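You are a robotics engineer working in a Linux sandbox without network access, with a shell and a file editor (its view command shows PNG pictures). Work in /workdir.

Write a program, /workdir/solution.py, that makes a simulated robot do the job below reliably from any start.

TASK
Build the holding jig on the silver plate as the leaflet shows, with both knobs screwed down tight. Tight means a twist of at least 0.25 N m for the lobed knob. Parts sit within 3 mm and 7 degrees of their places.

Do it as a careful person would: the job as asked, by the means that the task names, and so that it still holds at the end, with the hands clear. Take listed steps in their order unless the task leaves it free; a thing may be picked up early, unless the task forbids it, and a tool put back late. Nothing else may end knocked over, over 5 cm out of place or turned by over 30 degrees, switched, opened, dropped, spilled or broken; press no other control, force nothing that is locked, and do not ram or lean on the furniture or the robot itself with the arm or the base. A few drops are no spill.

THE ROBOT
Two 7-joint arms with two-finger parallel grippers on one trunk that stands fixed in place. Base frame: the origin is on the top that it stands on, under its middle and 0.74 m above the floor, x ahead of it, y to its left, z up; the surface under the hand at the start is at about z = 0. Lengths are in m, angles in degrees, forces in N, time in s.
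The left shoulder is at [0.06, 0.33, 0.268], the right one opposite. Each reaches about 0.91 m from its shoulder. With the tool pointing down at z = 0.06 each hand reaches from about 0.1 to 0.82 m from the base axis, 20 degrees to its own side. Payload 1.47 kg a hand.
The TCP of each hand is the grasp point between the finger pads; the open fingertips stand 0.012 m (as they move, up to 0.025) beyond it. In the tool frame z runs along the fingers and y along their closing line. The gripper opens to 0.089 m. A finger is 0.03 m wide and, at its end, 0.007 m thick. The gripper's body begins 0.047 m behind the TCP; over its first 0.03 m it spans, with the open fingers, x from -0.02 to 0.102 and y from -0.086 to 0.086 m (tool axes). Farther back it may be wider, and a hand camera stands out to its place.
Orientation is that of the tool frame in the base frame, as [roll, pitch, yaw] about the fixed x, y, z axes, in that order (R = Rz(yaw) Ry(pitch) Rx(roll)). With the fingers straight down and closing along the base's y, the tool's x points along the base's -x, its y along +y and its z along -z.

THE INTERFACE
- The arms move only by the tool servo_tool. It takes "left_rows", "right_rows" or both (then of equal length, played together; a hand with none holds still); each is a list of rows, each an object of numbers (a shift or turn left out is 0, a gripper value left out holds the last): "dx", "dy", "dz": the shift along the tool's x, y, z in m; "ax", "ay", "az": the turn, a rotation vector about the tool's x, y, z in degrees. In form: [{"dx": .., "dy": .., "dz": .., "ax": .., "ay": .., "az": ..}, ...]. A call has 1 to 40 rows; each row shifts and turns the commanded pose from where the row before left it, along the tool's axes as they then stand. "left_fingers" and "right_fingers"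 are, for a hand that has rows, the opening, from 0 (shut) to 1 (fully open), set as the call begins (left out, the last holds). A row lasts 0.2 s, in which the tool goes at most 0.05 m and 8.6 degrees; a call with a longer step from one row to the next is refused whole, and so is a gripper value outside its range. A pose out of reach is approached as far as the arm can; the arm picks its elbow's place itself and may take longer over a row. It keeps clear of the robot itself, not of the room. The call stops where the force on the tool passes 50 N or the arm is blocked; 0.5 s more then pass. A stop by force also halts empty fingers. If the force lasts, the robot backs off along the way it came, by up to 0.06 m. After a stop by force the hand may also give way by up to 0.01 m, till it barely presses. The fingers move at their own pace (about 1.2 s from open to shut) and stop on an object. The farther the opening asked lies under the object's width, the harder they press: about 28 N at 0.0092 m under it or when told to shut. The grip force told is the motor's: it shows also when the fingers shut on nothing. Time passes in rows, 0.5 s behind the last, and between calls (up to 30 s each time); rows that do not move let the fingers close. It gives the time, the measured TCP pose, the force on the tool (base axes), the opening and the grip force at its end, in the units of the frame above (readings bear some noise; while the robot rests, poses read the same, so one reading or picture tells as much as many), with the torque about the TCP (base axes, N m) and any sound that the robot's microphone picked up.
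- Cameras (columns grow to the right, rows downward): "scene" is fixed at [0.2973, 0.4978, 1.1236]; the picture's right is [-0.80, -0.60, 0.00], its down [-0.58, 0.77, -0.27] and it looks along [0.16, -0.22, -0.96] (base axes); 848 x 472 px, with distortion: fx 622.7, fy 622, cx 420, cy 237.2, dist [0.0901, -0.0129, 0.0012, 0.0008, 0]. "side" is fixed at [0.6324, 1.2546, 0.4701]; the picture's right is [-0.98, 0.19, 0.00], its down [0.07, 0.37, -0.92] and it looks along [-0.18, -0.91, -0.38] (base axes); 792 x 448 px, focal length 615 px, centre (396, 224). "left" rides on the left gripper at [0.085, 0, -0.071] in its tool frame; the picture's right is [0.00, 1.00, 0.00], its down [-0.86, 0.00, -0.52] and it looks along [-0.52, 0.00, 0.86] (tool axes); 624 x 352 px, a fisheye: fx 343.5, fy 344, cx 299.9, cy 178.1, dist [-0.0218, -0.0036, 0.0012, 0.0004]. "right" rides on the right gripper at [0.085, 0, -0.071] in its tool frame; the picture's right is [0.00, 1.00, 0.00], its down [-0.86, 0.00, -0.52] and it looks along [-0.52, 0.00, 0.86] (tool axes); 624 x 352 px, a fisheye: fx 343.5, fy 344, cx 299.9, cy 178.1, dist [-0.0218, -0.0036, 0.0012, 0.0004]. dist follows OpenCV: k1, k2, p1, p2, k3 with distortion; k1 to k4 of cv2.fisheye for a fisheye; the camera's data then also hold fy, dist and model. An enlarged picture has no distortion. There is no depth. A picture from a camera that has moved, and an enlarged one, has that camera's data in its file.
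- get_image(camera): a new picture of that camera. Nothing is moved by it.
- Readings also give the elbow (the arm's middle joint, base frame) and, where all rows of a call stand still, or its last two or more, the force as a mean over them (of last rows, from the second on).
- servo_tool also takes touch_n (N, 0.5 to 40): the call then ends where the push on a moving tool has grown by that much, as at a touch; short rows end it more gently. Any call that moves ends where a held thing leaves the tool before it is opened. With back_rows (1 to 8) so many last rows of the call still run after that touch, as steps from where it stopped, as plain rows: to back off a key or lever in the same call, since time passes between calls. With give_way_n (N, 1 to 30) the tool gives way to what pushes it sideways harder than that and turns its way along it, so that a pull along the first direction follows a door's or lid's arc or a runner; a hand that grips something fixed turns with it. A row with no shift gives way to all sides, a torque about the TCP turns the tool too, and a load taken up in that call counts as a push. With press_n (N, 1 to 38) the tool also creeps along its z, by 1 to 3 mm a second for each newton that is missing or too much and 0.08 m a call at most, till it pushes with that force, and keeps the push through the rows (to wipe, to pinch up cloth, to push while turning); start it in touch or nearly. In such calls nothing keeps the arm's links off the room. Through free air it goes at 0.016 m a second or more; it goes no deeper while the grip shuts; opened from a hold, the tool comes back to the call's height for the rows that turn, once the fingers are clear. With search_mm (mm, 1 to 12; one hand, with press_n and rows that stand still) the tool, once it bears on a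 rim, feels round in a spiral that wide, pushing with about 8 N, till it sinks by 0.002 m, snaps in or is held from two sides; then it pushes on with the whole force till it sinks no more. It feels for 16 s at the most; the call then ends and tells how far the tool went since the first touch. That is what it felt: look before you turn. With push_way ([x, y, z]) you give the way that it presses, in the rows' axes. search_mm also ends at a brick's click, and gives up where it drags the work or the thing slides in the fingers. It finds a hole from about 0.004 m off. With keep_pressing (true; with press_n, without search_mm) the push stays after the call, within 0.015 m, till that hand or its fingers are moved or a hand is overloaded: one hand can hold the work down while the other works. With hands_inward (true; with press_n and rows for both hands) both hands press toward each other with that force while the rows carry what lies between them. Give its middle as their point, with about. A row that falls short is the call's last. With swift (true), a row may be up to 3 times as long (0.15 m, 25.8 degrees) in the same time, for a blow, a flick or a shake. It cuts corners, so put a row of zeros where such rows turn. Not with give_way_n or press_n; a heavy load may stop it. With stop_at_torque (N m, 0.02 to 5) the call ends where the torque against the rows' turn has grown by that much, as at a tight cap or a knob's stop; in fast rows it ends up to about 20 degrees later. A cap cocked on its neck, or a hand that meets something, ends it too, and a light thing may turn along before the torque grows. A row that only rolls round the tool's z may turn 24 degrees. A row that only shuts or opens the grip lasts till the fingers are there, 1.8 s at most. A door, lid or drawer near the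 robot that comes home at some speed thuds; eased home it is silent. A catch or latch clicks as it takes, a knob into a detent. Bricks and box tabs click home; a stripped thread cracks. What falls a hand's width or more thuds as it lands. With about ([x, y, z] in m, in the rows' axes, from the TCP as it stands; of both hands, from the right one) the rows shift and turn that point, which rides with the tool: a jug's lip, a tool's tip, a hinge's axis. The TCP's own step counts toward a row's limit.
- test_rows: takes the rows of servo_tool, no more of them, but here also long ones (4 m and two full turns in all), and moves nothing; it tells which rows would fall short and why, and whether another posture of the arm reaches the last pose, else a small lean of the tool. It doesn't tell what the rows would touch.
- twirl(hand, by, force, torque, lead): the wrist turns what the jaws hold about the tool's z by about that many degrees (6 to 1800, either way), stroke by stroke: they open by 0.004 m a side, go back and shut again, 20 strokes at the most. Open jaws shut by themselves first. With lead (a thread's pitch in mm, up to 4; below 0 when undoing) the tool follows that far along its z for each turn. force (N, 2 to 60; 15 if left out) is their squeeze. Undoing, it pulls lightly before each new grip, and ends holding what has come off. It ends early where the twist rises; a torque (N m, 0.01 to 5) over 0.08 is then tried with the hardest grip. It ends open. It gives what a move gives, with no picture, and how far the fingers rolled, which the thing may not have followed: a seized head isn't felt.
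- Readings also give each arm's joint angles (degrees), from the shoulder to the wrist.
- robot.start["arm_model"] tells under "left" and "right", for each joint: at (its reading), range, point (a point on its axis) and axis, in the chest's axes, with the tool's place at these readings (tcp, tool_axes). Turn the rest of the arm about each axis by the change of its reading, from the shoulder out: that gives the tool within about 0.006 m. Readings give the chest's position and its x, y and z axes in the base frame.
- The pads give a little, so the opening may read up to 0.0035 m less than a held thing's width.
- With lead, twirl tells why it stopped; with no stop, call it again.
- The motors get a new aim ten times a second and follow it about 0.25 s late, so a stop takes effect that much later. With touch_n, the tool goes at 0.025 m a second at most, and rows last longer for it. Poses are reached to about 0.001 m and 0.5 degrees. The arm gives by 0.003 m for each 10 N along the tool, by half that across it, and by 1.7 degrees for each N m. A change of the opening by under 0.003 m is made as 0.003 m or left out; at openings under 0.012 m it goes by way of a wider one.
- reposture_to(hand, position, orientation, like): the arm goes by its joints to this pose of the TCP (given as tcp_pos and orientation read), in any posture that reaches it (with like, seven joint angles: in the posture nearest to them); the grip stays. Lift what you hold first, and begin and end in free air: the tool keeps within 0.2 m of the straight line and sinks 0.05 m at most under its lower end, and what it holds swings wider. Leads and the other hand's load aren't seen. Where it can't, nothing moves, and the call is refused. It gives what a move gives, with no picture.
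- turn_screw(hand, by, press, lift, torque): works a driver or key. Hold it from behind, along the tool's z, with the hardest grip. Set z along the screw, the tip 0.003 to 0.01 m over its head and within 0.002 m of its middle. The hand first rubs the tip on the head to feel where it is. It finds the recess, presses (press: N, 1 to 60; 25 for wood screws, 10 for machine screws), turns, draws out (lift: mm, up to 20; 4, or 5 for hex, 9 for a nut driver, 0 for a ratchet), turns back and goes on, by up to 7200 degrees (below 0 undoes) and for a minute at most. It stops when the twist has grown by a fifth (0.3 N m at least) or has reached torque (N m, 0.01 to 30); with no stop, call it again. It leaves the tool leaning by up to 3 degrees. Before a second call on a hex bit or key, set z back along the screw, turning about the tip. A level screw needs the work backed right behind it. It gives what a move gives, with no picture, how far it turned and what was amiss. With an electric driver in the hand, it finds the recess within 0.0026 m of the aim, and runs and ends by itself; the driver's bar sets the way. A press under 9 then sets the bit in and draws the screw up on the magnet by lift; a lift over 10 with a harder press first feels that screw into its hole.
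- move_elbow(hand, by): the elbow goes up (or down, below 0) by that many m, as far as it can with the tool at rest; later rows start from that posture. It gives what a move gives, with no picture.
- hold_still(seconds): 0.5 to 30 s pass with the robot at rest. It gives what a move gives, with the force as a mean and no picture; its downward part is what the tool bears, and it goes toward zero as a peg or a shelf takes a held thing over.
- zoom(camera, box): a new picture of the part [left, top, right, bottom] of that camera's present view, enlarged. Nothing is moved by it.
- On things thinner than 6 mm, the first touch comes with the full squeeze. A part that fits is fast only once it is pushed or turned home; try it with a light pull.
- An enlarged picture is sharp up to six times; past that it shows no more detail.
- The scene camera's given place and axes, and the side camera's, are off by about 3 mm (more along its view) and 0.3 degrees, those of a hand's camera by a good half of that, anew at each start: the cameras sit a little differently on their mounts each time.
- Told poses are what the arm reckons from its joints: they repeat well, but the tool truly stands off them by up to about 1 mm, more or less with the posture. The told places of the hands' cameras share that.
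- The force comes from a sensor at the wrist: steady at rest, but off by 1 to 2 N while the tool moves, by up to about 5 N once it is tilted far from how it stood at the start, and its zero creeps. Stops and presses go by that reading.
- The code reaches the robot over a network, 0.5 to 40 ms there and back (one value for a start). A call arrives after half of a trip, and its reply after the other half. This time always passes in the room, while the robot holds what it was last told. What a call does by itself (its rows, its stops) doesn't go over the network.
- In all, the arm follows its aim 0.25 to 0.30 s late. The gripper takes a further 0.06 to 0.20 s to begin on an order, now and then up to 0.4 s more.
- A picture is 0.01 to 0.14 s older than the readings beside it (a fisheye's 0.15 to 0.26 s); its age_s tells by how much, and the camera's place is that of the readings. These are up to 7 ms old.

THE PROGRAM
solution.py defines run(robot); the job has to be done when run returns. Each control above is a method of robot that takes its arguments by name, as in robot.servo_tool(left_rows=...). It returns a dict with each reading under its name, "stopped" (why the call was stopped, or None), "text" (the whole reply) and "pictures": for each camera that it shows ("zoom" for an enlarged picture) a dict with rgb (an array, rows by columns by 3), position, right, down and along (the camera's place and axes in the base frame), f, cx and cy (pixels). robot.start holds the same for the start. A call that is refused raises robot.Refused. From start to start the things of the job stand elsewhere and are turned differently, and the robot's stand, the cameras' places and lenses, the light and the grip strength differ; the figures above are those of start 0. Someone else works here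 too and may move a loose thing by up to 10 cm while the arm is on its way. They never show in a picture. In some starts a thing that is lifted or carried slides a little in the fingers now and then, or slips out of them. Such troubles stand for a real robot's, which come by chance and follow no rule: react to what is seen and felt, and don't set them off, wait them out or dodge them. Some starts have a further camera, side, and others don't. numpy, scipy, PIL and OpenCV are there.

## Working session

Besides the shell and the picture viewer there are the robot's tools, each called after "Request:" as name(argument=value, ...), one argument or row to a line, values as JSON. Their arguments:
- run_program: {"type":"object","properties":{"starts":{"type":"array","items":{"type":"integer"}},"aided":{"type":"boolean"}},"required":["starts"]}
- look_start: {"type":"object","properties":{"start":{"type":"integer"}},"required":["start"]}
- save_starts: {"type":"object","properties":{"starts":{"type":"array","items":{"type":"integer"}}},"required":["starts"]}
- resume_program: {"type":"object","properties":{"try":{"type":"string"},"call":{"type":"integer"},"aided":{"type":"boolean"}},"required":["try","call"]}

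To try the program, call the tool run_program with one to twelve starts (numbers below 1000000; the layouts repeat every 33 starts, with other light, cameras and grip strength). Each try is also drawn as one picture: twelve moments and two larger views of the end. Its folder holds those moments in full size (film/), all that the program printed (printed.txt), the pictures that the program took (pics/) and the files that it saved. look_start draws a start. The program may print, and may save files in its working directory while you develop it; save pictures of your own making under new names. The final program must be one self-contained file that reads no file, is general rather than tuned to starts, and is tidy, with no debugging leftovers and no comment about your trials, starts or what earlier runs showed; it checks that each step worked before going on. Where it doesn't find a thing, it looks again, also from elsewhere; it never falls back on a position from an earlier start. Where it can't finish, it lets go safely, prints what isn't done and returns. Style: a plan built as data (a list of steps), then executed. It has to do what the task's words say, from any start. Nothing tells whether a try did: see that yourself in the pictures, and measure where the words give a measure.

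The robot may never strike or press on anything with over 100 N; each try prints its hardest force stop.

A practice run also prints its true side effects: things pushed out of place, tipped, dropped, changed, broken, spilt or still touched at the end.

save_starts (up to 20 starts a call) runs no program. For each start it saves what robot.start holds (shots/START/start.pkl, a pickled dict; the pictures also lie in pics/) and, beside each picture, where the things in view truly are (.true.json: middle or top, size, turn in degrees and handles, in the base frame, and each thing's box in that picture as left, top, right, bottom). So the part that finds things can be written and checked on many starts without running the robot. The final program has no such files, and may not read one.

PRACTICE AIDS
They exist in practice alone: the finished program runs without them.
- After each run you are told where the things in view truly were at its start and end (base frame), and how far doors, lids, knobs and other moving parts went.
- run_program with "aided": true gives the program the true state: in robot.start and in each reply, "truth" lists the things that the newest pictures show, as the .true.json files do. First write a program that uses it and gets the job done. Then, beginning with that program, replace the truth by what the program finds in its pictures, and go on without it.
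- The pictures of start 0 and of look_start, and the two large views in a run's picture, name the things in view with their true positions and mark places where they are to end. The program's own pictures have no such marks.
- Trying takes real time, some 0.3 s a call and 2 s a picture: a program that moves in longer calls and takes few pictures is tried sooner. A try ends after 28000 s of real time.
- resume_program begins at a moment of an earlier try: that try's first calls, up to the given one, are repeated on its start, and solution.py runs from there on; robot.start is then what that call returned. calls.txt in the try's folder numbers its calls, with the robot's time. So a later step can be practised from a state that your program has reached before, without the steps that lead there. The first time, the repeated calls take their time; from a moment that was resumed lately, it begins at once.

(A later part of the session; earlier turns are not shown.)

```bash
cd /workdir && cat src/f_arm.py src/h_fitter.py
```

```text
# ---------------------------------------------------------------------------------------------
# Driving an arm and its camera
# ---------------------------------------------------------------------------------------------

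STILL = {}


def rows_along(path, stride, ease_out):
    """Rows that lead through a list of tool poses, with a pause at each sharp corner."""
    steps = np.diff([pose[:3, 3] for pose in path], axis=0)
    lengths = np.linalg.norm(steps, axis=1)
    angles = np.array([apart(a, b)[1] for a, b in zip(path, path[1:])])
    marks = np.r_[0, np.cumsum(np.maximum(lengths / stride, angles / 8) + 1e-6)]
    corners = [i for i in range(1, len(steps)) if min(lengths[i - 1:i + 1]) > 2 * MM
               and angle_between(steps[i - 1], steps[i]) > 60]
    rows = []
    for first, last in zip([0] + corners, corners + [len(steps)]):
        tail = np.array([0.75, 0.25, 0.05]) if last == len(steps) and ease_out else np.zeros(1)
        stops = marks[last] - tail * min(1, marks[last] - marks[first])
        steady = np.linspace(marks[first], stops[0], int(stops[0] - marks[first]) + 2)
        places = np.interp(np.unique([*steady, *stops[1:], marks[last]]), marks, range(len(path)))
        index = np.minimum(places.astype(int), len(steps) - 1)
        poses = [blend(path[i], path[i + 1], place - i) for i, place in zip(index, places)]
        for a, b in zip(poses, poses[1:]):
            change = np.r_[(inverse(a) @ b)[:3, 3], np.degrees(rotation_between(a, b))]
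            rows.append(dict(zip(("dx", "dy", "dz", "ax", "ay", "az"), change.tolist())))
        rows.append(STILL)
    return rows


class Hand:
    """One arm with its gripper and camera."""

    def __init__(self, robot, side):
        self.robot, self.side = robot, side
        self.reading = robot.start
        self.lens = None
        self.mount_error = np.eye(4)

    def read(self, name):
        return np.array(self.reading[f"{self.side}_{name}"])

    @property
    def pose(self):
        rotation = Rotation.from_euler("xyz", self.read("orientation"), degrees=True)
        return shift(*self.read("tcp_pos")) @ spin(rotation.as_rotvec())

    @property
    def joints(self):
        return self.read("joint angles")

    @property
    def gap(self):
        return float(self.read("finger_gap")) / MM

    def call(self, control, **arguments):
        """Uses one of the robot's controls; returns why it was stopped, if it was."""
        try:
            self.reading = getattr(self.robot, control)(**arguments)
        except self.robot.Refused as refusal:
            raise Setback(f"the robot refused: {refusal}") from refusal
        return self.reading["stopped"]

    def servo(self, rows, opening=None, **options):
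        if opening is not None:
            options[f"{self.side}_fingers"] = float(np.clip(opening / FULL_OPENING, 0, 1))
        for first in range(0, len(rows), 40):
            options[f"{self.side}_rows"] = rows[first:first + 40]
            stopped = self.call("servo_tool", **options)
            if stopped:
                return stopped
        return None

    def follow(self, path, opening=None, stride=45 * MM):
        """Moves through free air along a list of poses."""
        stopped = self.servo(rows_along([self.pose, *path], stride, True), opening)
        if stopped:
            raise Setback(f"the move was {stopped.split(';')[0]}")
        distance, angle = apart(self.pose, path[-1])
        note("follow", distance, angle) if distance > 1.5 or angle > 0.7 else None  # DEV
        if distance > 9 or angle > 4:
            raise Setback("the arm fell short of its goal")

    def raise_elbow(self):
        """Brings the elbow back up if it has swung to one side."""
        wrist, elbow = postures(self.pose[None])[1][0] - SHOULDER, self.read("elbow") - SHOULDER
        if abs(elbow @ unit(np.cross(wrist, UP))) > 0.07:
            self.call("move_elbow", hand=self.side, by=0.2)

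    def untwist(self):
        """Takes the arm back to its plain posture; the tool has to be well in the open."""
        if abs(self.joints[2]) > 30:
            self.call("reposture_to", hand=self.side, position=self.read("tcp_pos").tolist(),
                      orientation=self.read("orientation").tolist(),
                      like=postures(self.pose[None])[0][0].tolist())

    def feel(self, path, force, stride=5 * MM):
        """Moves slowly along a list of poses, but stops at a touch; tells whether there was one."""
        return bool(self.servo(rows_along([self.pose, *path], stride, False), touch_n=force))

    def press(self, direction, force, rows=(STILL, STILL), **options):
        """Pushes with a steady force in a direction of the base frame, and then eases off."""
        way = (self.pose[:3, :3].T @ direction).tolist()
        self.servo(list(rows), press_n=force, push_way=way, **options)
        self.feel([shifted(self.pose, 2 * MM * direction)], 1, stride=MM)  # a stop ends all strain

    def set_fingers(self, opening):
        self.servo([STILL] * 2, opening)

    def view(self, picture):
        tool = self.pose
        pose = tool @ self.mount_error @ inverse(tool) @ Camera(picture).pose
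        return View(picture, pose, [Thing(fingers(round(self.gap)), tool)])

    def look(self, points=None):
        """A view from the hand's camera: all of it, or enlarged about some points."""
        if points is None or self.lens is None:
            self.lens = self.robot.get_image(camera=self.side)["pictures"][self.side]
            if points is None:
                return self.view(self.lens)
        camera = Camera(self.lens, self.pose @ self.mount_error @ HAND_CAMERA)
        pixels = np.clip(camera.project(points), 0, camera.size)
        side = np.clip(np.ptp(pixels, axis=0).max(), camera.size[0] / 6, camera.size[1] - 1)
        corner = np.clip((pixels.min(0) + pixels.max(0) - side) / 2, 0, camera.size - side)
        box = [int(value) for value in (*corner, *(corner.astype(int) + int(side)))]
        return self.view(self.robot.zoom(camera=self.side, box=box)["pictures"]["zoom"])

    def outline(self):
        """A generous model of the whole arm as it stands."""
        tool = self.pose
        shoulder = SHOULDER * (1, 1 if self.side == "left" else -1, 1)
        joints = [shoulder, self.read("elbow"), carry(tool, WRIST * (0, 0, -MM)), tool[:3, 3]]
        limbs = []
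        for a, b in zip(joints, joints[1:]):
            pose = shift(*a) @ spin(rotation_onto(UP, b - a))
            limbs.append(rod(105, -60, np.linalg.norm(b - a) / MM + 60, "pale", pose=pose))
        return Thing(Model(limbs, spacing=1), np.eye(4))


# ---------------------------------------------------------------------------------------------
# Fitting the parts
# ---------------------------------------------------------------------------------------------

TIGHT = 0.4   # N m, with a margin over the 0.25 that the job asks for
LONGEST_SLIDE = 28  # of a part in the fingers, in millimetres
SEATED = 2.5  # how many millimetres over its seat a part may seem to stand


def on_axis(grasps):
    """Which grasps come straight down the part's own axis."""
    return (np.hypot(*grasps.poses[:, :2, 3].T) < 3 * MM) & (grasps.poses[:, 2, 2] < -0.99)


@dataclass
class Hold:
    """A part between the fingers."""
    part: Part
    grasp: Grasps     # the one that was meant
    pose: np.ndarray  # of the part in the tool frame, as far as it is known
    failures: int = 0
    is_certain: bool = True

    @property
    def width(self):
        return self.grasp.widths[0]

    @property
    def opening(self):
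        return self.grasp.openings[0]

    @property
    def leeway(self):
        """How far (millimetres) the part could slide out and yet stay in the fingers."""
        rear = carry(self.pose, self.part.model.corners)[:, 2].min() / MM
        return np.clip(fingertip(self.width) - rear, 10, LONGEST_SLIDE)

    def as_grasp(self):
        """The grasp that was meant, or else the one that has come of it."""
        distance, angle = apart(inverse(self.pose), self.grasp.poses[0])
        if distance < 1.6 and angle < 2.5:
            return self.grasp
        return replace(self.grasp, poses=inverse(self.pose)[None])


class Fitter:
    """Takes parts from the bench to their seats, by way of the bench where one grasp won't do."""

    def __init__(self, bench):
        self.bench, self.hand = bench, bench.hand
        self.hold = None

    @property
    def held(self):
        return self.hold.part.at(self.hand.pose @ self.hold.pose)

    def fit_part(self, step):
        """Carries out one step of the plan, and starts afresh wherever something goes wrong."""
        bench, part, trouble = self.bench, step.part, "it kept shifting in the fingers"
        for _ in range(24):
            try:
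                if bench.placed:
                    return self.finish(step)
                if not self.hold:
                    for _ in range(2):
                        if bench.lost or not bench.stock_of(part):
                            bench.find_lost(part.at(bench.plate.pose @ step.seat))
                    if not bench.stock_of(part):
                        trouble = "it was not found"
                        break
                    self.fetch(step)
                self.deliver(step)
            except Setback as setback:
                note("SETBACK", part.name, str(setback)[:150])  # DEV
                print(f"{step}: {setback}.")
                trouble = setback
                self.recover()
        raise Setback(f"the {part.name} could not be seated: {trouble}")

    def recover(self):
        """Notes a part that has left the fingers, and lifts the hand off the work."""
        hand = self.hand
        if self.hold and hand.gap < self.hold.width - 5:
            self.bench.lost, self.hold = self.held, None
        if hand.pose[2, 3] < 0.17:
            with suppress(Setback):
                hand.feel([shifted(hand.pose, 0.02 * UP)], 15)

    def stand_down(self):
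        """Lays down whatever is held and takes the hand clear of the work."""
        for _ in range(6):
            with suppress(Setback):
                if not self.hold:
                    return self.bench.park()
                self.lay_down(self.laying(0, self.bench.terrain())[1])
            self.recover()

    # Choosing ----------------------------------------------------------------------------------

    def seatings(self, step, grasps, wanted, terrain):
        """The cost of each grasp (columns) at the seat, for each of the part's twins (rows)."""
        part, seat = step.part, self.bench.plate.pose @ step.seat
        if part.pitch:
            wanted = wanted & on_axis(grasps)
        goals = [seat @ at(z=part.slack) @ twin for twin in part.twins]
        rise = max(HOVER, (part.entry + LONGEST_SLIDE) * MM)
        return rate_grasps(grasps, goals, terrain, seat[:3, 2], rise, wanted)

    def laying(self, seat_costs, terrain):
        """The cost of going by way of the bench, and the pose in which to let go of the part."""
        part, spot = self.hold.part, self.bench.free_spot(terrain)
        prospects = regrasping(part, seat_costs)[1]
        return plan_laying(part, self.hold.as_grasp(), prospects, spot, terrain)

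    def best_hold(self, step, thing):
        """The hold on a part that promises the easiest passage to the seat: cost, twin and hold."""
        part, grasps, terrain = thing.part, grasps_of(thing.part), self.bench.terrain(without=thing)
        picks = rate_grasps(grasps, [thing.pose @ twin for twin in part.twins], terrain)
        holding = grasps.costs + picks.min(0)
        costs = holding + self.seatings(step, grasps, np.isfinite(holding), terrain).min(0)
        if costs.min() > holding.min() + 10:
            costs = holding + regrasping(part, self.seatings(step, grasps, True, terrain).min(0))[0]
        best = costs.argmin()
        hold = Hold(part, grasps[[best]], inverse(grasps.poses[best]))
        return costs[best], part.twins[picks[:, best].argmin()], hold

    def fetch(self, step):
        """Picks up the handiest part of a kind, or first drags it clear if none can be grasped."""
        plate, options = self.bench.plate, []
        for thing in self.bench.stock_of(step.part):
            cost, twin, hold = self.best_hold(step, thing)
            distance = np.linalg.norm(thing.centre - (plate.pose @ step.seat)[:3, 3])
            in_the_way = plate.holds([thing.centre * (1, 1, 0) + 0.009 * UP], -0.01)[0]
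            rank = min(cost, 150) + 5 * distance - 200 * in_the_way
            options.append((rank, cost, thing, twin, hold))
        _, cost, thing, twin, hold = cheapest(options)
        note("choose", thing, cost, "grasp", inverse(hold.pose)[:3, 3] / MM, angle_between(hold.pose[2, :3], -UP), hold.width)  # DEV
        if np.isinf(cost):
            self.drag(thing)
            raise Setback(f"the {step.part.name} lies where it cannot be grasped")
        thing.pose = thing.pose @ twin
        self.pick(thing, hold)

    def deliver(self, step):
        """Takes the held part to its seat, or else lays it down for a better grasp."""
        hold, terrain = self.hold, self.bench.terrain()
        direct = self.seatings(step, hold.as_grasp(), hold.failures < 4, terrain)
        if direct.min() > 10:
            seat_costs = self.seatings(step, grasps_of(hold.part), True, terrain).min(0)
            cost, goal = self.laying(seat_costs, terrain)
            note("deliver", direct.min(), cost, hold.part.at(goal))  # DEV
            if cost <= direct.min():
                return self.lay_down(goal)
        self.seat(step, step.part.twins[direct.argmin()])

    # Picking up and laying down ----------------------------------------------------------------

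    def track(self, thing):
        """Looks at a part that is about to be picked up, and corrects its pose."""
        view = self.hand.look(thing.centre + (thing.model.radius + 10 * MM) * BALL)
        screens = [other for other in self.bench.things_near(thing.centre) if other is not thing]
        poses = [turn("z", angle, thing.centre) @ thing.pose for angle in (0, -6, 6)]
        guess = search(thing.model, [view], poses, offsets_within(9, 0.7), screens, 0.7 * MM)[0][1]
        ties = freedom((3, 3, 0.5), (0.7, 0.7, 5))
        options = [refine(thing.part.at(pose), [view], screens, ties, lookalikes=False)
                   for pose in (thing.pose, guess)]
        score, found = options[1] if options[1][0] > options[0][0] + 0.03 else options[0]
        note("track", found, score, apart(found.pose, thing.pose))  # DEV
        distance, thing.pose = apart(found.pose, thing.pose)[0], found.pose
        return score > (0.4 if distance < 4 else 0.6)

    def pick(self, thing, hold):
        bench, hand = self.bench, self.hand
        grasp = inverse(hold.pose)
        way = way_out(thing.pose @ grasp, UP)
        bench.travel(shifted(thing.pose @ grasp, HOVER * way), hold.opening)
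        is_there = self.track(thing)
        bench.stock.remove(thing)
        bench.lost = thing
        tool = thing.pose @ grasp
        if not is_there:
            bench.shunned.append(tool)
            raise Setback(f"the {thing.part.name} is not where it was")
        hover = shifted(tool, (HOVER - 4 * MM) * way)
        hand.feel([hover, tool], 6)
        offset = inverse(hand.pose) @ tool
        if np.linalg.norm(offset[:3, 3]) < 3 * MM:
            hand.set_fingers(0)
            note("grip", hand.gap, hold.width, offset[:3, 3] / MM, hand.read("force"))  # DEV
            if abs(hand.gap - hold.width) < 3.5:
                hold.pose = shift(offset[0, 3], 0, offset[2, 3]) @ hold.pose
                self.hold, bench.lost = hold, None
                return hand.follow([shifted(tool, 0.035 * UP)], stride=12 * MM)
            hand.set_fingers(hold.opening)
        bench.shunned.append(tool)
        hand.follow([hover], stride=15 * MM)
        raise Setback(f"the fingers did not close on the {thing.part.name}")

    def drag(self, thing):
        """Draws a part out into the open with the fingertips."""
        bench, hand = self.bench, self.hand
        start, pull, opening = plan_drag(thing, bench.terrain(without=thing), bench.overview)
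        bench.travel(shifted(start, HOVER * UP), opening)
        bench.stock.remove(thing)
        bench.shunned.append(start)
        bench.lost = thing
        hand.feel([shifted(start, (HOVER - 4 * MM) * UP), start], 3)
        if apart(hand.pose, start)[0] < 3:
            hand.set_fingers(0)
            note("drag", opening, hand.gap, hand.read("force"), start[:3, 3] / MM, pull / MM)  # DEV
            hand.feel([shifted(start, pull)], 12)
            thing.pose = shifted(thing.pose, (hand.pose - start)[:3, 3])
            note("dragged", hand.gap, hand.read("force"), thing)  # DEV
            if opening:
                hand.set_fingers(opening)
            else:
                hand.feel([shifted(hand.pose, 0.01 * (UP - unit(pull)))], 12)
        self.withdraw(UP)

    def carry_to(self, pose):
        """Carries the held part to a pose."""
        hold = self.hold
        load = carry(hold.pose, hold.part.model.skin[::5])
        load = np.vstack([load, load + (0, 0, hold.leeway * MM)])
        self.bench.travel(pose @ inverse(hold.pose), load=load)
        self.check_grip()

    def check_grip(self):
        if self.hand.gap < self.hold.width - 5:
            raise Setback(f"the {self.hold.part.name} has left the fingers")

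    def check_hold(self, view):
        """Measures how the part sits in the fingers; tells whether it has shifted much."""
        hold, tool, expected = self.hold, self.hand.pose, self.held
        plane, pad = tool[:3, ::2].T[:2], (fingertip(hold.width) - 8) * MM * UP
        downward = unit(-plane[:, 2] @ plane)
        offsets = [*offsets_within(7, 7, plane)]
        offsets += [slide * MM * downward + aside * MM * np.cross(downward, tool[:3, 1])
                    for slide in np.arange(14, hold.leeway + 5, 7) for aside in (-7, 0, 7)]
        poses = [shifted(tool @ turn("y", angle, pad) @ hold.pose, offset)
                 for offset in offsets for angle in (0, -7, 7, -15, 15, -25, 25, -36, 36)]
        guesses = search(expected.model, [view], poses, offsets_within(5, 1, plane),
                         grain=0.8 * MM, keep=6, every=2)
        tight = freedom((0.6, 0.2, 0.6), (0.5, 1, 0.5), tool)
        loose = freedom((3, 0.2, 3), (0.5, 5, 0.5), tool)
        steady = refine(expected, [view], (), tight, lookalikes=False)
        slid = best_of(refine(hold.part.at(pose), [view], (), loose, WIDE, lookalikes=False)
                       for _, pose in guesses)
        score, found = slid if slid[0] > steady[0] + (0.02 if hold.failures else 0.08) else steady
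        note("hold", steady[0], tool[:3, :3].T @ (steady[1].centre - expected.centre) / MM, apart(steady[1].pose, expected.pose)[1], "slid", slid[0], tool[:3, :3].T @ (slid[1].centre - expected.centre) / MM, apart(slid[1].pose, expected.pose)[1])  # DEV
        hold.pose, hold.is_certain = inverse(tool) @ found.pose, score > 0.58
        distance, angle = apart(found.pose, expected.pose)
        return distance > 5 or angle > 6

    def release(self):
        """Opens the fingers; returns the part as it was let go."""
        thing = self.held
        self.hand.set_fingers(self.hold.opening)
        self.hold = None
        return thing

    def withdraw(self, axis):
        hand = self.hand
        hand.follow([shifted(hand.pose, HOVER * way_out(hand.pose, axis))], stride=20 * MM)

    def lay_down(self, goal):
        hand = self.hand
        self.carry_to(shifted(goal, (self.hold.leeway + 18) * MM * UP))
        if self.check_hold(hand.look(carry(self.held.pose, 1.5 * self.held.model.corners))):
            return
        tool = goal @ inverse(self.hold.pose)
        height = carry(goal, self.hold.part.model.corners)[:, 2].min()
        hand.feel([shifted(tool, z * UP) for z in (0.025, -height - 3 * MM)], 3, stride=3 * MM)
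        self.check_grip()
        loose = self.release()
        thing = loose.part.at(loose.part.settled(loose.pose))
        distance, angle = apart(thing.pose, loose.pose)
        note("laid", thing, distance, angle)  # DEV
        if distance < 6 and angle < 10:
            self.bench.stock.append(thing)
        else:
            self.bench.lost = thing
        self.withdraw(UP)

    # Seating -----------------------------------------------------------------------------------

    def sight_seat(self, step, thing):
        """Looks at a seat and a part; gives the view and the jig's things as they appear in it."""
        place = (self.bench.plate.pose @ step.seat)[:3, 3]
        corners = carry(thing.pose, thing.model.corners)
        view = self.hand.look(np.vstack([corners, place + 0.045 * AROUND]))
        return view, self.bench.jig_seen_in(view, place, [thing])

    def seat(self, step, twin):
        """Lowers the held part into its seat by feel, and lets go of it there."""
        hand, hold, part = self.hand, self.hold, step.part
        self.carry_to(self.bench.plate.pose @ step.seat @ at(z=part.entry + hold.leeway + 8) @ twin)
        view, jig = self.sight_seat(step, self.held)
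        if self.check_hold(view):
            return
        seat = jig[0].pose @ step.seat
        inward = -seat[:3, 2]

        def tool_at(height):
            return seat @ at(z=height) @ twin @ inverse(hold.pose)

        def height():
            self.check_grip()
            return (inverse(seat) @ self.held.pose @ inverse(twin))[2, 3] / MM

        descent = [tool_at(part.entry + 15), tool_at(part.slack - 2.5)]
        hand.feel(descent, 5, stride=(3 + part.entry / 50) * MM)
        note("felt", height())  # DEV
        stalls = 0
        while stalls < 2 and height() > part.slack + 1.8:
            before = height()
            hand.press(inward, 12, **({"search_mm": 3} if stalls else {}))
            stalls = stalls + 1 if height() > before - 1.5 else 0
            note("pushed", stalls, height(), hand.read("force"), (inverse(seat) @ self.held.pose)[:2, 3] / MM)  # DEV
        if height() > part.slack + 2.5:
            hold.failures += 1 if hold.is_certain else 4
            hand.follow([tool_at(max(part.entry, height()) + 15)], stride=10 * MM)
            if hold.failures % 2 == 0 and part.lookalikes:
                hold.pose = hold.pose @ part.lookalikes[0]
            raise Setback(f"the {part.name} would not go in")
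        if part.pitch:
            hand.press(inward, 4, [{"az": 15}] * int(min(8, (hand.joints[6] + 168) / 15)))
        elif not part.slack:
            hand.press(inward, 10)
        note("pressed", height(), hand.read("force"))  # DEV
        self.bench.placed = self.release()
        self.withdraw(-inward)

    def finish(self, step):
        """Checks by eye that a part is in its seat, and screws it down if it has a thread."""
        bench, part = self.bench, step.part
        height = self.measure(step)
        if part.pitch and height < np.inf:
            self.screw(step, height + 4)
            height = self.measure(step)
            if SEATED < height < np.inf:
                self.screw(step, -2 * part.pitch)
                raise Setback(f"the {part.name} jammed on its thread")
        thing, bench.placed = bench.placed, None
        if height > SEATED:
            bench.lost = thing
            raise Setback(f"the {part.name} is not in its seat")
        bench.built.append((part, step.seat))

    def measure(self, step):
        """How high a part stands over its seat; infinite if it is not seen there from any side."""
        bench, part = self.bench, step.part
        expected, views = part.at(bench.plate.pose @ step.seat), []
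        while len(views) < 3:
            if views:
                bench.face(expected.centre, (0.17, 0.21), (30, 42, 55), views)
            view, jig = self.sight_seat(step, expected)
            views.append(view)
            seat = jig[0].pose @ step.seat
            poses = [seat @ turn("z", angle) for angle in range(0, 60 if part.pitch else 1, 6)]
            heights = np.arange(0, part.entry + 3, 0.7)[:, None] * MM * seat[:3, 2]
            ties = freedom((0.7, 0.7, 1), (0.7, 0.7, 4), seat)
            guesses = [search(part.model, [view], poses, offsets, jig, 0.7 * MM)[0][1]
                       for offsets in (heights[:2], heights)]
            home, high = (refine(part.at(pose), [view], jig, ties, lookalikes=False)
                          for pose in guesses)
            score, thing = high if high[0] > home[0] + 0.05 else home
            offset = (inverse(seat) @ thing.pose)[:3, 3] / MM
            note("measure", score, offset, apart(seat, thing.pose)[1], high[0])  # DEV
            if score > 0.45 and np.hypot(*offset[:2]) < 3:
                bench.placed = thing
                if offset[2] < SEATED or part.pitch or len(views) > 1:
                    return offset[2]
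        return np.inf

    def screw(self, step, travel):
        """Turns a knob on its stud till it is tight, or back by a way given below zero."""
        bench, hand, part = self.bench, self.hand, step.part
        grasps, knob = grasps_of(part), bench.placed
        poses = [shifted(flattened(knob.pose), knob.pose[2, 3] * UP) @ twin for twin in part.twins]
        wanted = on_axis(grasps) & (grasps.poses[:, 2, 3] > 30 * MM)
        terrain = bench.terrain(without=knob)
        costs = grasps.costs + rate_grasps(grasps, poses, terrain, wanted=wanted)
        if np.isinf(costs.min()):
            raise Setback(f"the {part.name} cannot be reached from above")
        row, column = np.unravel_index(costs.argmin(), costs.shape)
        tool, opening = poses[row] @ grasps.poses[column], grasps.openings[column]
        bench.travel(shifted(tool, 0.04 * UP), opening)
        hand.feel([shifted(tool, 0.035 * UP), tool], 6)
        if apart(hand.pose, tool)[0] > 3:
            raise Setback(f"the fingers did not get round the {part.name}")
        torque, lead = (TIGHT, part.pitch) if travel > 0 else (2.5 * TIGHT, -part.pitch)
        stopped = None
        for _ in range(6):
            left = travel - (tool[2, 3] - hand.pose[2, 3]) / MM
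            degrees = float(np.clip(360 * left / part.pitch, -1800, 1800))
            if stopped or degrees * np.sign(travel) < 180:
                break
            stopped = hand.call("twirl", hand=hand.side, by=degrees, torque=torque, lead=lead)
            note("twirl", degrees, stopped, (tool[2, 3] - hand.pose[2, 3]) / MM)  # DEV
        hand.set_fingers(max(opening, hand.gap))
        self.withdraw(UP)
        if travel > 0 and "torque" not in (stopped or ""):
            raise Setback(f"the {part.name} has not come tight")


# ---------------------------------------------------------------------------------------------
# The plan
# ---------------------------------------------------------------------------------------------

@dataclass(eq=False)
class Step:
    part: Part
    side: str
    seat: np.ndarray  # in the plate's frame

    def __str__(self):
        return f"{self.side} {self.part.name}"


def pair(part, x, y, z, pose=np.eye(4), mirrored=False):
    """The two steps that fit a part on the left and on the right of the plate."""
    return [Step(part, "left", at(-x, y, z) @ pose),
            Step(part, "right", at(x, y, z) @ (HALF_TURN if mirrored else np.eye(4)) @ pose)]


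PLAN = [
    *pair(POST, 44, 71, 18),
    *pair(RISER, 44, 18, 17.5),
    *pair(CELL, 44, 18, 48.5),
    *pair(PAD, 44, 18, 63.5),
    *pair(HOLDER, 44, -57, 18),
    *pair(PROBE, 44, -57, 18, HOLDER_MOUTH @ at(z=-21)),
    *pair(TOWER, 100, 18, 18, mirrored=True),
    *pair(ARM, 100, 18, 90, mirrored=True),
    *pair(WASHER, 100, 18, 102),
    *pair(KNOB, 100, 18, 108.5),
]


def run(robot):
    bench = Bench(robot, [step.part for step in PLAN])
    fitter = Fitter(bench)
    steps = list(PLAN)
    try:
        bench.stow_right_arm()
        bench.survey()
        while steps:
            fitter.fit_part(steps[0])
            print(f"{steps.pop(0)}: done.")
    except Exception as trouble:  # whatever it is, the hand still has to let go and get clear
        print(f"Stopped: {trouble}.")
        print("Not done:", ", ".join(map(str, steps)))
        import traceback; traceback.print_exc()  # DEV
    fitter.stand_down()
```

```bash
cd /workdir && cat src/g_bench.py; grep -n "STEP 5" -A32 runs/019_start99/log.txt | cut -c1-220
```

```text
# ---------------------------------------------------------------------------------------------
# Finding out what lies where
# ---------------------------------------------------------------------------------------------

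PARKED = shift(*SHOULDER[:2]) @ turn("z", 100) @ shift(0.52, 0, 0.35) @ HALF_TURN @ TOOL_DOWN
RIGHT_PARKED = shift(0.22, -0.35, 0.36) @ TOOL_DOWN
BALL = np.vstack([np.eye(3), -np.eye(3)])
AROUND = BALL[[0, 1, 3, 4]]
WIDE = (3, 2, 1.5, 1, 0.7, 0.5)  # how many millimetres away a fit looks for edges, round by round
SURE = 0.72  # the agreement at which a guess needs no further proof


def offsets_within(radius, spacing, axes=np.eye(3)[:2]):
    """A grid of offsets in a plane; sizes are in millimetres."""
    steps = np.arange(-round(radius / spacing), round(radius / spacing) + 1) * spacing
    grid = np.array([pair for pair in product(steps, steps) if np.hypot(*pair) <= radius])
    return grid * MM @ axes


def refine(thing, views, screens, ties, reaches=(2.5, 1.5, 1.0, 0.7, 0.5), lookalikes=True):
    """Fits a part to the views; returns how well they bear it out, and the part as fitted."""
    pose = fit([thing], views, ties, screens, reaches) @ thing.pose
    motions = [np.eye(4), *(thing.part.lookalikes if lookalikes else ())]
    options = [thing.part.at(pose @ motion) for motion in motions]
    return best_of((agreement(option, views, screens), option) for option in options)


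def pin_down(thing, view, screens=()):
    """Finds the plate or a tray in a view when its place is only roughly known."""
    poses = [shift(*offset) @ thing.pose @ turn("z", angle)
             for offset in offsets_within(21, 7) for angle in (-2, 0, 2)]
    guesses = search(thing.model, [view], poses, offsets_within(4.5, 1.5), screens, 1.5 * MM,
                     keep=5, every=2)
    options = []
    for _, pose in guesses:
        pose = fit([Thing(thing.model, pose)], [view], freedom((4, 4, 3), (0.2, 0.2, 2)), screens,
                   (5, 3, 2, 1.5, 1, 0.7, 0.5)) @ pose
        options.append((agreement(Thing(thing.model, pose), [view], screens), pose))
    return best_of(options)


@cache
def attitudes(part, at_rest):
    """A part's poses over the origin: its rests at all headings, or else every orientation."""
    if at_rest:
        rests = [laid(part.model, spin(rotation_onto(ups[0], UP))[:3, :3]) for ups in part.rests]
        poses = [heading @ rest for rest in rests for heading in ROUND]
    else:
        poses = [laid(part.model, axes) for axes in Rotation.random(6000, 0).as_matrix()]
    kept, twins = [], np.array(part.twins)[:, :3, :3]
    seen = np.zeros((0, 9))
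    for pose in poses:
        if np.all(seen @ pose[:3, :3].ravel() < 1 + 2 * np.cos(np.radians(10 if at_rest else 18))):
            kept.append(pose)
            seen = np.vstack([seen, (pose[:3, :3] @ twins).reshape(-1, 9)])
    return np.array(kept)


def recognise(part, views, poses, radius, screens, ties):
    """The best guesses at how a part lies, within a radius of some poses over one place."""
    centre = carry(poses[0], part.model.centre)
    offsets = offsets_within(radius, 2.5)
    for other in screens:
        distances = np.linalg.norm(centre + offsets - other.centre, axis=1)
        if other.part and distances.max() > 0.02:
            offsets = offsets[distances > min(0.02, other.model.radius)]
    guesses = []
    for _, pose in search(part.model, views, poses, offsets, grain=2.5 * MM, keep=30, every=4):
        near = [turn("z", angle, carry(pose, part.model.centre)) @ pose for angle in (0, -5, 5)]
        guesses += search(part.model, views, near, offsets_within(6, 1), screens, 1.2 * MM, every=2)
    guesses.sort(key=lambda guess: -guess[0])
    fitted = [refine(part.at(pose), views, screens, ties, (4, 3, 2, 1.5, 1))[1]
              for _, pose in guesses[:5]]
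    return [refine(thing, views, screens, freedom((2, 2, 1), (2, 2, 4))) for thing in fitted]


def is_plausible(thing, neighbours):
    """Whether a thing keeps out of the bench and out of other things."""
    points = carry(thing.pose, thing.model.skin)
    core = thing.centre + 0.7 * (points - thing.centre)
    return (points[:, 2].min() > -2.5 * MM
            and all(other.holds(core, 0).mean() < 0.25 for other in neighbours))


def stranger(place):
    return Thing(UNKNOWN, shift(*place))


def distance_to(place, others):
    return min((np.linalg.norm(place - other) for other in others), default=np.inf)


class Bench:
    """What is known of the things on the bench, and the looking that finds it out."""

    def __init__(self, robot, needed):
        self.robot = robot
        self.hand = Hand(robot, "left")
        self.needed = list(needed)
        self.fixtures = [Thing(ROBOT, np.eye(4))]
        self.plate = self.overview = None
        self.trays, self.leaflets = [], []
        self.stock = []      # parts that lie ready
        self.built = []      # (part, seat) pairs
        self.strangers = []  # what lies about and has not been recognised
        self.shunned = []    # tool poses at which something went wrong
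        self.placed = None   # a part that was let go at its seat and has not been checked
        self.lost = None     # a part that went missing, as it last was

    @property
    def jig(self):
        return [self.plate] + [part.at(self.plate.pose @ seat) for part, seat in self.built]

    @property
    def missing(self):
        known = [thing.part for thing in self.stock] + [part for part, _ in self.built]
        return [part for part in PARTS if known.count(part) < self.needed.count(part)]

    @property
    def backdrop(self):
        return [Thing(LEAFLET_AND_WALL, leaflet.pose) for leaflet in self.leaflets]

    def stock_of(self, part):
        return [thing for thing in self.stock if thing.part is part]

    def things_near(self, point, radius=0.1):
        return [thing for thing in self.jig + self.trays + self.stock
                if np.linalg.norm(thing.centre - point) < radius + thing.model.radius]

    def terrain(self, without=None):
        things = self.fixtures + self.backdrop
        if self.plate is None:
            return Terrain(things, base=0.125)
        things += [*self.jig, *self.trays, *self.stock, *self.strangers, self.placed]
        things = [thing for thing in things if thing not in (None, without)]
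        return Terrain(things, shunned=self.shunned)

    def travel(self, goal, opening=None, load=np.zeros((0, 3))):
        """Takes the tool, with the points of its load, over everything to a pose."""
        hand, terrain = self.hand, self.terrain()
        openings = np.linspace(hand.gap, hand.gap if opening is None else opening, 3)
        points = np.vstack([hand_points(*set(map(round, openings)))[::3], load])
        for target in (goal, PARKED, goal):
            try:
                path = route(hand.pose, hand.joints[6], target, terrain, points)
                if np.ptp(openings) > 3 and terrain.headroom(hand.pose[None], points, 4)[0] < 0:
                    hand.follow(path[:1])
                hand.follow(path, opening, stride=(32 if len(load) else 45) * MM)
            except Setback:
                self.shunned.append(goal)
                raise
            if target is PARKED:
                hand.untwist()
            if target is goal and abs(hand.joints[2]) < 70:
                break
        hand.raise_elbow()

    def free_spot(self, terrain):
        """A clear place on the bench, in easy reach and near the plate."""
        places = Grid(16 * MM).points().reshape(-1, 3)
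        costs = 3 * np.abs(np.linalg.norm((places - SHOULDER)[:, :2], axis=1) - 0.5)
        costs += np.linalg.norm(places - self.plate.centre, axis=1)
        for radius, price in ((45, np.inf), (70, 1.0), (100, 0.2)):
            is_taken = terrain.floor(places, radius) > 0
            costs[is_taken | ~self.overview.on_bench(places, radius * MM)] += price
        return places[costs.argmin()]

    def stow_right_arm(self):
        right = Hand(self.robot, "right")
        right.follow([shift(*right.pose[:2, 3], RIGHT_PARKED[2, 3]) @ TOOL_DOWN, RIGHT_PARKED])
        self.fixtures.append(right.outline())

    def park(self):
        self.travel(PARKED, FULL_OPENING)

    def face(self, target, distances, slants, others=()):
        """Goes where the camera sees a place well, and from another side than other views."""
        tools = np.vstack([viewpoints(target, distance, slants) for distance in distances])
        eyes = (tools @ HAND_CAMERA)[:, :3, 3]
        sights = unit(eyes - target)
        for _ in range(4):
            terrain = self.terrain()
            costs = terrain.effort(tools)
            costs += 8 * np.linalg.norm(eyes - target, axis=1) + 3 * sights[:, 2]
            costs += np.abs(postures(tools)[0] - self.hand.joints).max(1) / 100
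            costs[terrain.headroom(tools, hand_points(89)[::3], 20) < 0.02] = np.inf
            for thing, corner in product(self.things_near(target), 12 * MM * AROUND):
                costs += thing.hides(np.tile(target + corner, (len(eyes), 1)), eyes)
            for other in others:
                costs += 5 * (sights[:, :2] @ unit((other.eye - target)[:2])) ** 2
            if np.isinf(costs.min()):
                break
            with suppress(Setback):
                return self.travel(tools[costs.argmin()], FULL_OPENING)
        raise Setback("the camera cannot be brought to see the place")

    def view_of(self, target, radius, distances, slants, others=()):
        self.face(target, distances, slants, others)
        return self.hand.look(target + radius * BALL)

    def scene(self):
        """What the scene camera shows with the arm out of its way."""
        self.park()
        picture = self.robot.get_image(camera="scene")["pictures"]["scene"]
        return Overview(View(picture, screens=[self.hand.outline(), *self.fixtures]))

    def overviews(self):
        """Wide views of the bench: first from the scene camera, then from the hand."""
        yield self.scene()
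        for bearing in (0, 40, -40):
            with suppress(Setback):
                self.travel(shift(*SHOULDER[:2]) @ turn("z", bearing) @ shift(0.42, 0, 0.4)
                            @ HALF_TURN @ turn("y", 25) @ TOOL_DOWN)
                view = self.hand.look()
                view.screens += self.fixtures
                yield Overview(view)

    def survey(self):
        """Looks over the bench until the plate and all the parts that are needed are found."""
        for overview in self.overviews():
            self.overview = self.overview or overview
            with suppress(Setback):
                self.find_furniture(overview)
                self.comb(lambda: self.sites(overview))
            if not self.missing:
                break
        self.overview.contents += [thing.part.at(thing.pose) for thing in self.stock]
        if self.plate is None:
            raise Setback("the silver plate was not found")

    def find_lost(self, hint):
        """Looks for a part that went missing, first where the scene has changed near it."""
        if self.lost:
            place = np.r_[self.lost.centre[:2], min(self.lost.centre[2], 0.02)]
            self.strangers.append(stranger(place))
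            overview = self.scene()
            self.comb(lambda: [*sorted(self.sites(overview, earlier=self.overview),
                                       key=lambda site: np.linalg.norm(site - place)), place],
                      [self.lost, hint])
            self.lost = None
        if self.missing:
            self.survey()

    def find_furniture(self, overview):
        """Finds whichever of the leaflet, the plate and the two trays are not yet known."""
        self.leaflets = self.leaflets or overview.locate(LEAFLET, 1)
        self.plate = self.plate or self.calibrate(overview.locate(PLATE, 1))
        trays = [tray for tray in (overview.locate(TRAY, 2, PARTS) if len(self.trays) < 2 else ())
                 if all(apart(tray.pose, known.pose)[0] > 150 for known in self.trays)]
        self.trays += trays
        nested = [part.at(tray.pose @ part.nest) for tray in trays for part in PARTS]
        self.strangers = nested + [stranger(site) for site in self.sites(overview, nested)]
        for tray in trays:
            with suppress(Setback):
                self.check_nests(tray)

    def sites(self, overview, more=(), earlier=None):
        """The places where an overview shows something unknown, the likeliest first."""
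        known = self.jig[1:] + self.stock + self.leaflets + list(more)
        surfaces = [self.plate] + self.trays
        return sorted(overview.clutter(surfaces, known, earlier),
                      key=lambda site: distance_to(site, [thing.centre for thing in surfaces]))

    def comb(self, list_sites, hints=()):
        """Examines one site after another until no part is missing."""
        empty = []
        while True:
            sites = list_sites()
            note("sites", *[site / MM for site in sites])  # DEV
            self.strangers = [stranger(site) for site in sites]
            sites = [site for site in sites if distance_to(site, empty) > 0.02]
            if not (self.missing and sites and len(empty) < 6):
                break
            count = len(self.stock)
            with suppress(Setback):
                self.examine(sites[0], hints)
            if len(self.stock) == count:
                empty.append(sites[0])
        self.strangers = [thing for thing in self.strangers
                          if not self.things_near(thing.centre, 0.06)]

    def calibrate(self, guesses):
        """Finds the plate and how the camera sits, from views with the wrist rolled round."""
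        if not guesses:
            raise Setback("the silver plate is not in view")
        hand, pose = self.hand, guesses[0].pose
        place = pose[:3, 3]
        bearing = np.degrees(np.arctan2(*(place - SHOULDER)[1::-1]))
        marks, sightings = PLATE.points[::40], []
        for roll in (-130, -45, 45, 130):
            goal = shift(*place[:2], 0.17) @ turn("z", bearing + 180 + roll) @ TOOL_DOWN
            self.travel(goal, FULL_OPENING)
            view, tool = hand.look(carry(pose, PLATE.corners)), hand.pose
            score, pose = pin_down(Thing(PLATE, pose), view)
            note("calibrate", roll, score)  # DEV
            if score > 0.5:
                pixels = view.project(carry(pose, marks))
                sightings.append((view, tool, pixels, view.shows(pixels)))
            pose = flattened(pose)
        if len(sightings) < 3:
            raise Setback("the plate is not where it seemed to be")

        def misfit(values):
            error = nudge(np.eye(4), HAND_CAMERA[:3, 3], values[:6])
            points = carry(nudge(pose, place, values[6:]), marks)
            misses = []
            for view, tool, pixels, shown in sightings:
                expected = view.project(carry(tool @ inverse(error) @ inverse(tool), points))
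                misses.append((expected - pixels)[shown] * 5 / shown.sum() ** 0.5)
            return np.r_[np.vstack(misses).ravel(), values / leeway]

        leeway = np.r_[[2 * MM] * 3, [0.004] * 3, 0.01, 0.01, 0.2 * MM, 0.001, 0.001, 0.05]
        values = least_squares(misfit, np.zeros(12), x_scale=leeway, loss="soft_l1").x
        hand.mount_error = nudge(np.eye(4), HAND_CAMERA[:3, 3], values[:6])
        note("mount", values[:3] / MM, np.degrees(values[3:6]), "rest", np.std(misfit(values)), Thing(PLATE, pose))  # DEV
        return Thing(PLATE, flattened(nudge(pose, place, values[6:])))

    def jig_seen_in(self, view, place, screens):
        """The jig's things as a view shows them near a place; notes it if the plate has shifted."""
        model = assembly([(PLATE, np.eye(4))] + [(part.model, seat) for part, seat in self.built])
        for attempt in range(4):
            jig = Thing(model, self.plate.pose)
            motion = fit([jig], [view], freedom((1.5, 1.5, 0.5), (0.1, 0.1, 0.4)), screens, WIDE)
            score = agreement(jig.moved(motion), [view], screens)
            rival, pose = pin_down(jig, view, screens) if score < 0.6 and not attempt else (0, None)
            note("sight", (carry(motion, place) - place) / MM, score, rival)  # DEV
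            if rival > max(score + 0.1, 0.45):
                self.plate.pose = flattened(pose)
            elif np.linalg.norm(carry(motion, place) - place) > 1.8 * MM:
                self.plate.pose = flattened(motion @ jig.pose)
            else:
                return [thing.moved(motion) for thing in self.jig]
        return self.jig

    def check_nests(self, tray):
        """Finds a tray exactly, and adds the parts in its nests to the stock."""
        view = self.view_of(tray.centre + 0.02 * UP, 0.17, (0.32, 0.38), (15, 30))
        tray.pose = flattened(pin_down(tray, view)[1])
        nested = [part.at(tray.pose @ part.nest) for part in PARTS]
        tall = [thing for thing in nested if thing.part.entry > 15]
        for thing in nested:
            screens = [tray] + [other for other in tall if other is not thing]
            score, thing = refine(thing, [view], screens, level(1, 1), (2, 1.5, 1),
                                  lookalikes=False)
            note("nest", thing, score)  # DEV
            if score > 0.4 and thing.part in self.missing:
                self.stock.append(thing)

    def examine(self, site, hints):
        """Looks at a place from two or three sides; a missing part there is added to the stock."""
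        target = site + 0.018 * UP
        views = [self.view_of(target, 0.07, (0.21, 0.25, 0.3), (25, 38, 50))]
        hints = [*hints, *(part.at(tray.pose @ part.nest) for tray in self.trays for part in PARTS)]
        for enough in (SURE, 0.55):
            views.append(self.view_of(target, 0.07, (0.21, 0.25, 0.3), (25, 38, 50), views))
            score, thing = self.identify(target, views, hints)
            if score > enough:
                self.stock.append(thing)
            if not 0.35 < score <= enough:
                return
            target, hints = thing.centre, [thing, *hints]

    def identify(self, place, views, hints):
        """The missing part that best explains views of a place, and how well it does."""
        screens = self.things_near(place)
        heights = Terrain(self.jig + self.trays).floor(place + offsets_within(30, 6), 0)
        floors, counts = np.unique(heights.round(3), return_counts=True)
        spots = [(*place[:2], floor) for floor in floors[counts >= min(10, counts.max())]]

        def poses_over(spots, at_rest):
            return [(part, np.vstack([shifted(attitudes(part, at_rest), spot) for spot in spots]))
                    for part in self.missing]

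        hinted = [(hint.part, hint.pose @ ROUND) for hint in hints if hint.part in self.missing
                  and np.linalg.norm((hint.centre - place)[:2]) < 0.045]
        trials = [(hinted, 10, level(3, 8)),
                  (poses_over(spots, True), 45, level(3, 8)),
                  (poses_over(spots[:2], False), 45, freedom((3, 3, 3), (10, 10, 10)))]
        best = (0, None)
        for candidates, radius, ties in trials:
            for part, poses in candidates:
                for score, thing in recognise(part, views, poses, radius, screens, ties):
                    if score > best[0] and is_plausible(thing, screens + self.backdrop):
                        best = score, thing
            note("identify", len(views), best[1], best[0])  # DEV
            if best[0] > SURE:
                break
        return best
109:245 #32 === STEP 5 right load cell
110-245 #32 choose load cell[361.8 18.2 15.3 y3.9 t0.1] 3.03 grasp (-0.00 0.00 26.94) 0.00 32
111-250 #33 track load cell[362.0 18.2 15.5 y124.0 t0.1] 0.81 (0.28 0.13)
112-255 #33 grip 31.90 32 (-0.08 0.18 0.33) (-0.50 0.50 0.60)
113-258 #33 SETBACK load cell the move was stopped in row 7 (left hand): the held thing left the tool
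114-266 #33 follow 2.20 0.45
115-268 #33 sites (452.55 130.56 0.00) (425.11 152.01 20.00)
116-275 #33 follow 3.29 0.27
117-280 #35 identify 2 load cell[426.7 141.5 74.7 y141.2 t1.8] 0.08
118-280 #35 identify 2 load cell[445.5 128.6 14.3 y-91.8 t148.6] 0.72
119-280 #35 sites (425.11 152.01 20.00)
120-280 #35 choose load cell[445.5 128.6 14.3 y-91.8 t148.6] 22.20 grasp (14.73 0.00 -5.36) 130.00 32
121-287 #36 track load cell[446.8 129.8 14.8 y-125.4 t148.6] 0.72 (1.86 0.67)
122-292 #36 grip 31.90 32 (0.28 0.05 0.03) (-0.70 0.70 0.30)
123-294 #36 deliver inf 23.47 load cell[462.0 628.0 16.0 y120.0 t90.0]
124-308 #36 follow 245.71 24.87
125-308 #36 SETBACK load cell the arm fell short of its goal
126-308 #36 deliver inf 24.89 load cell[462.0 628.0 16.0 y150.0 t90.0]
127-316 #36 follow 327.52 36.18
128-316 #36 SETBACK load cell the arm fell short of its goal
129-316 #36 deliver inf 25.60 load cell[462.0 628.0 16.6 y90.0 t95.0]
130-324 #36 follow 176.78 22.68
131-324 #36 SETBACK load cell the arm fell short of its goal
132-324 #36 deliver inf 26.54 load cell[462.0 628.0 16.0 y-30.0 t90.0]
133-330 #36 follow 3.62 0.61
134-332 #36 follow 434.51 101.14
135-332 #36 SETBACK load cell the arm fell short of its goal
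136-332 #36 deliver inf 27.97 load cell[462.0 628.0 16.0 y-60.0 t90.0]
137-333 #36 follow 162.23 56.69
138-333 #36 SETBACK load cell the arm fell short of its goal
139-333 #36 deliver inf 28.75 load cell[462.0 628.0 16.6 y90.0 t95.0]
140-342 #36 follow 167.48 21.72
141-342 #36 SETBACK load cell the arm fell short of its goal
```

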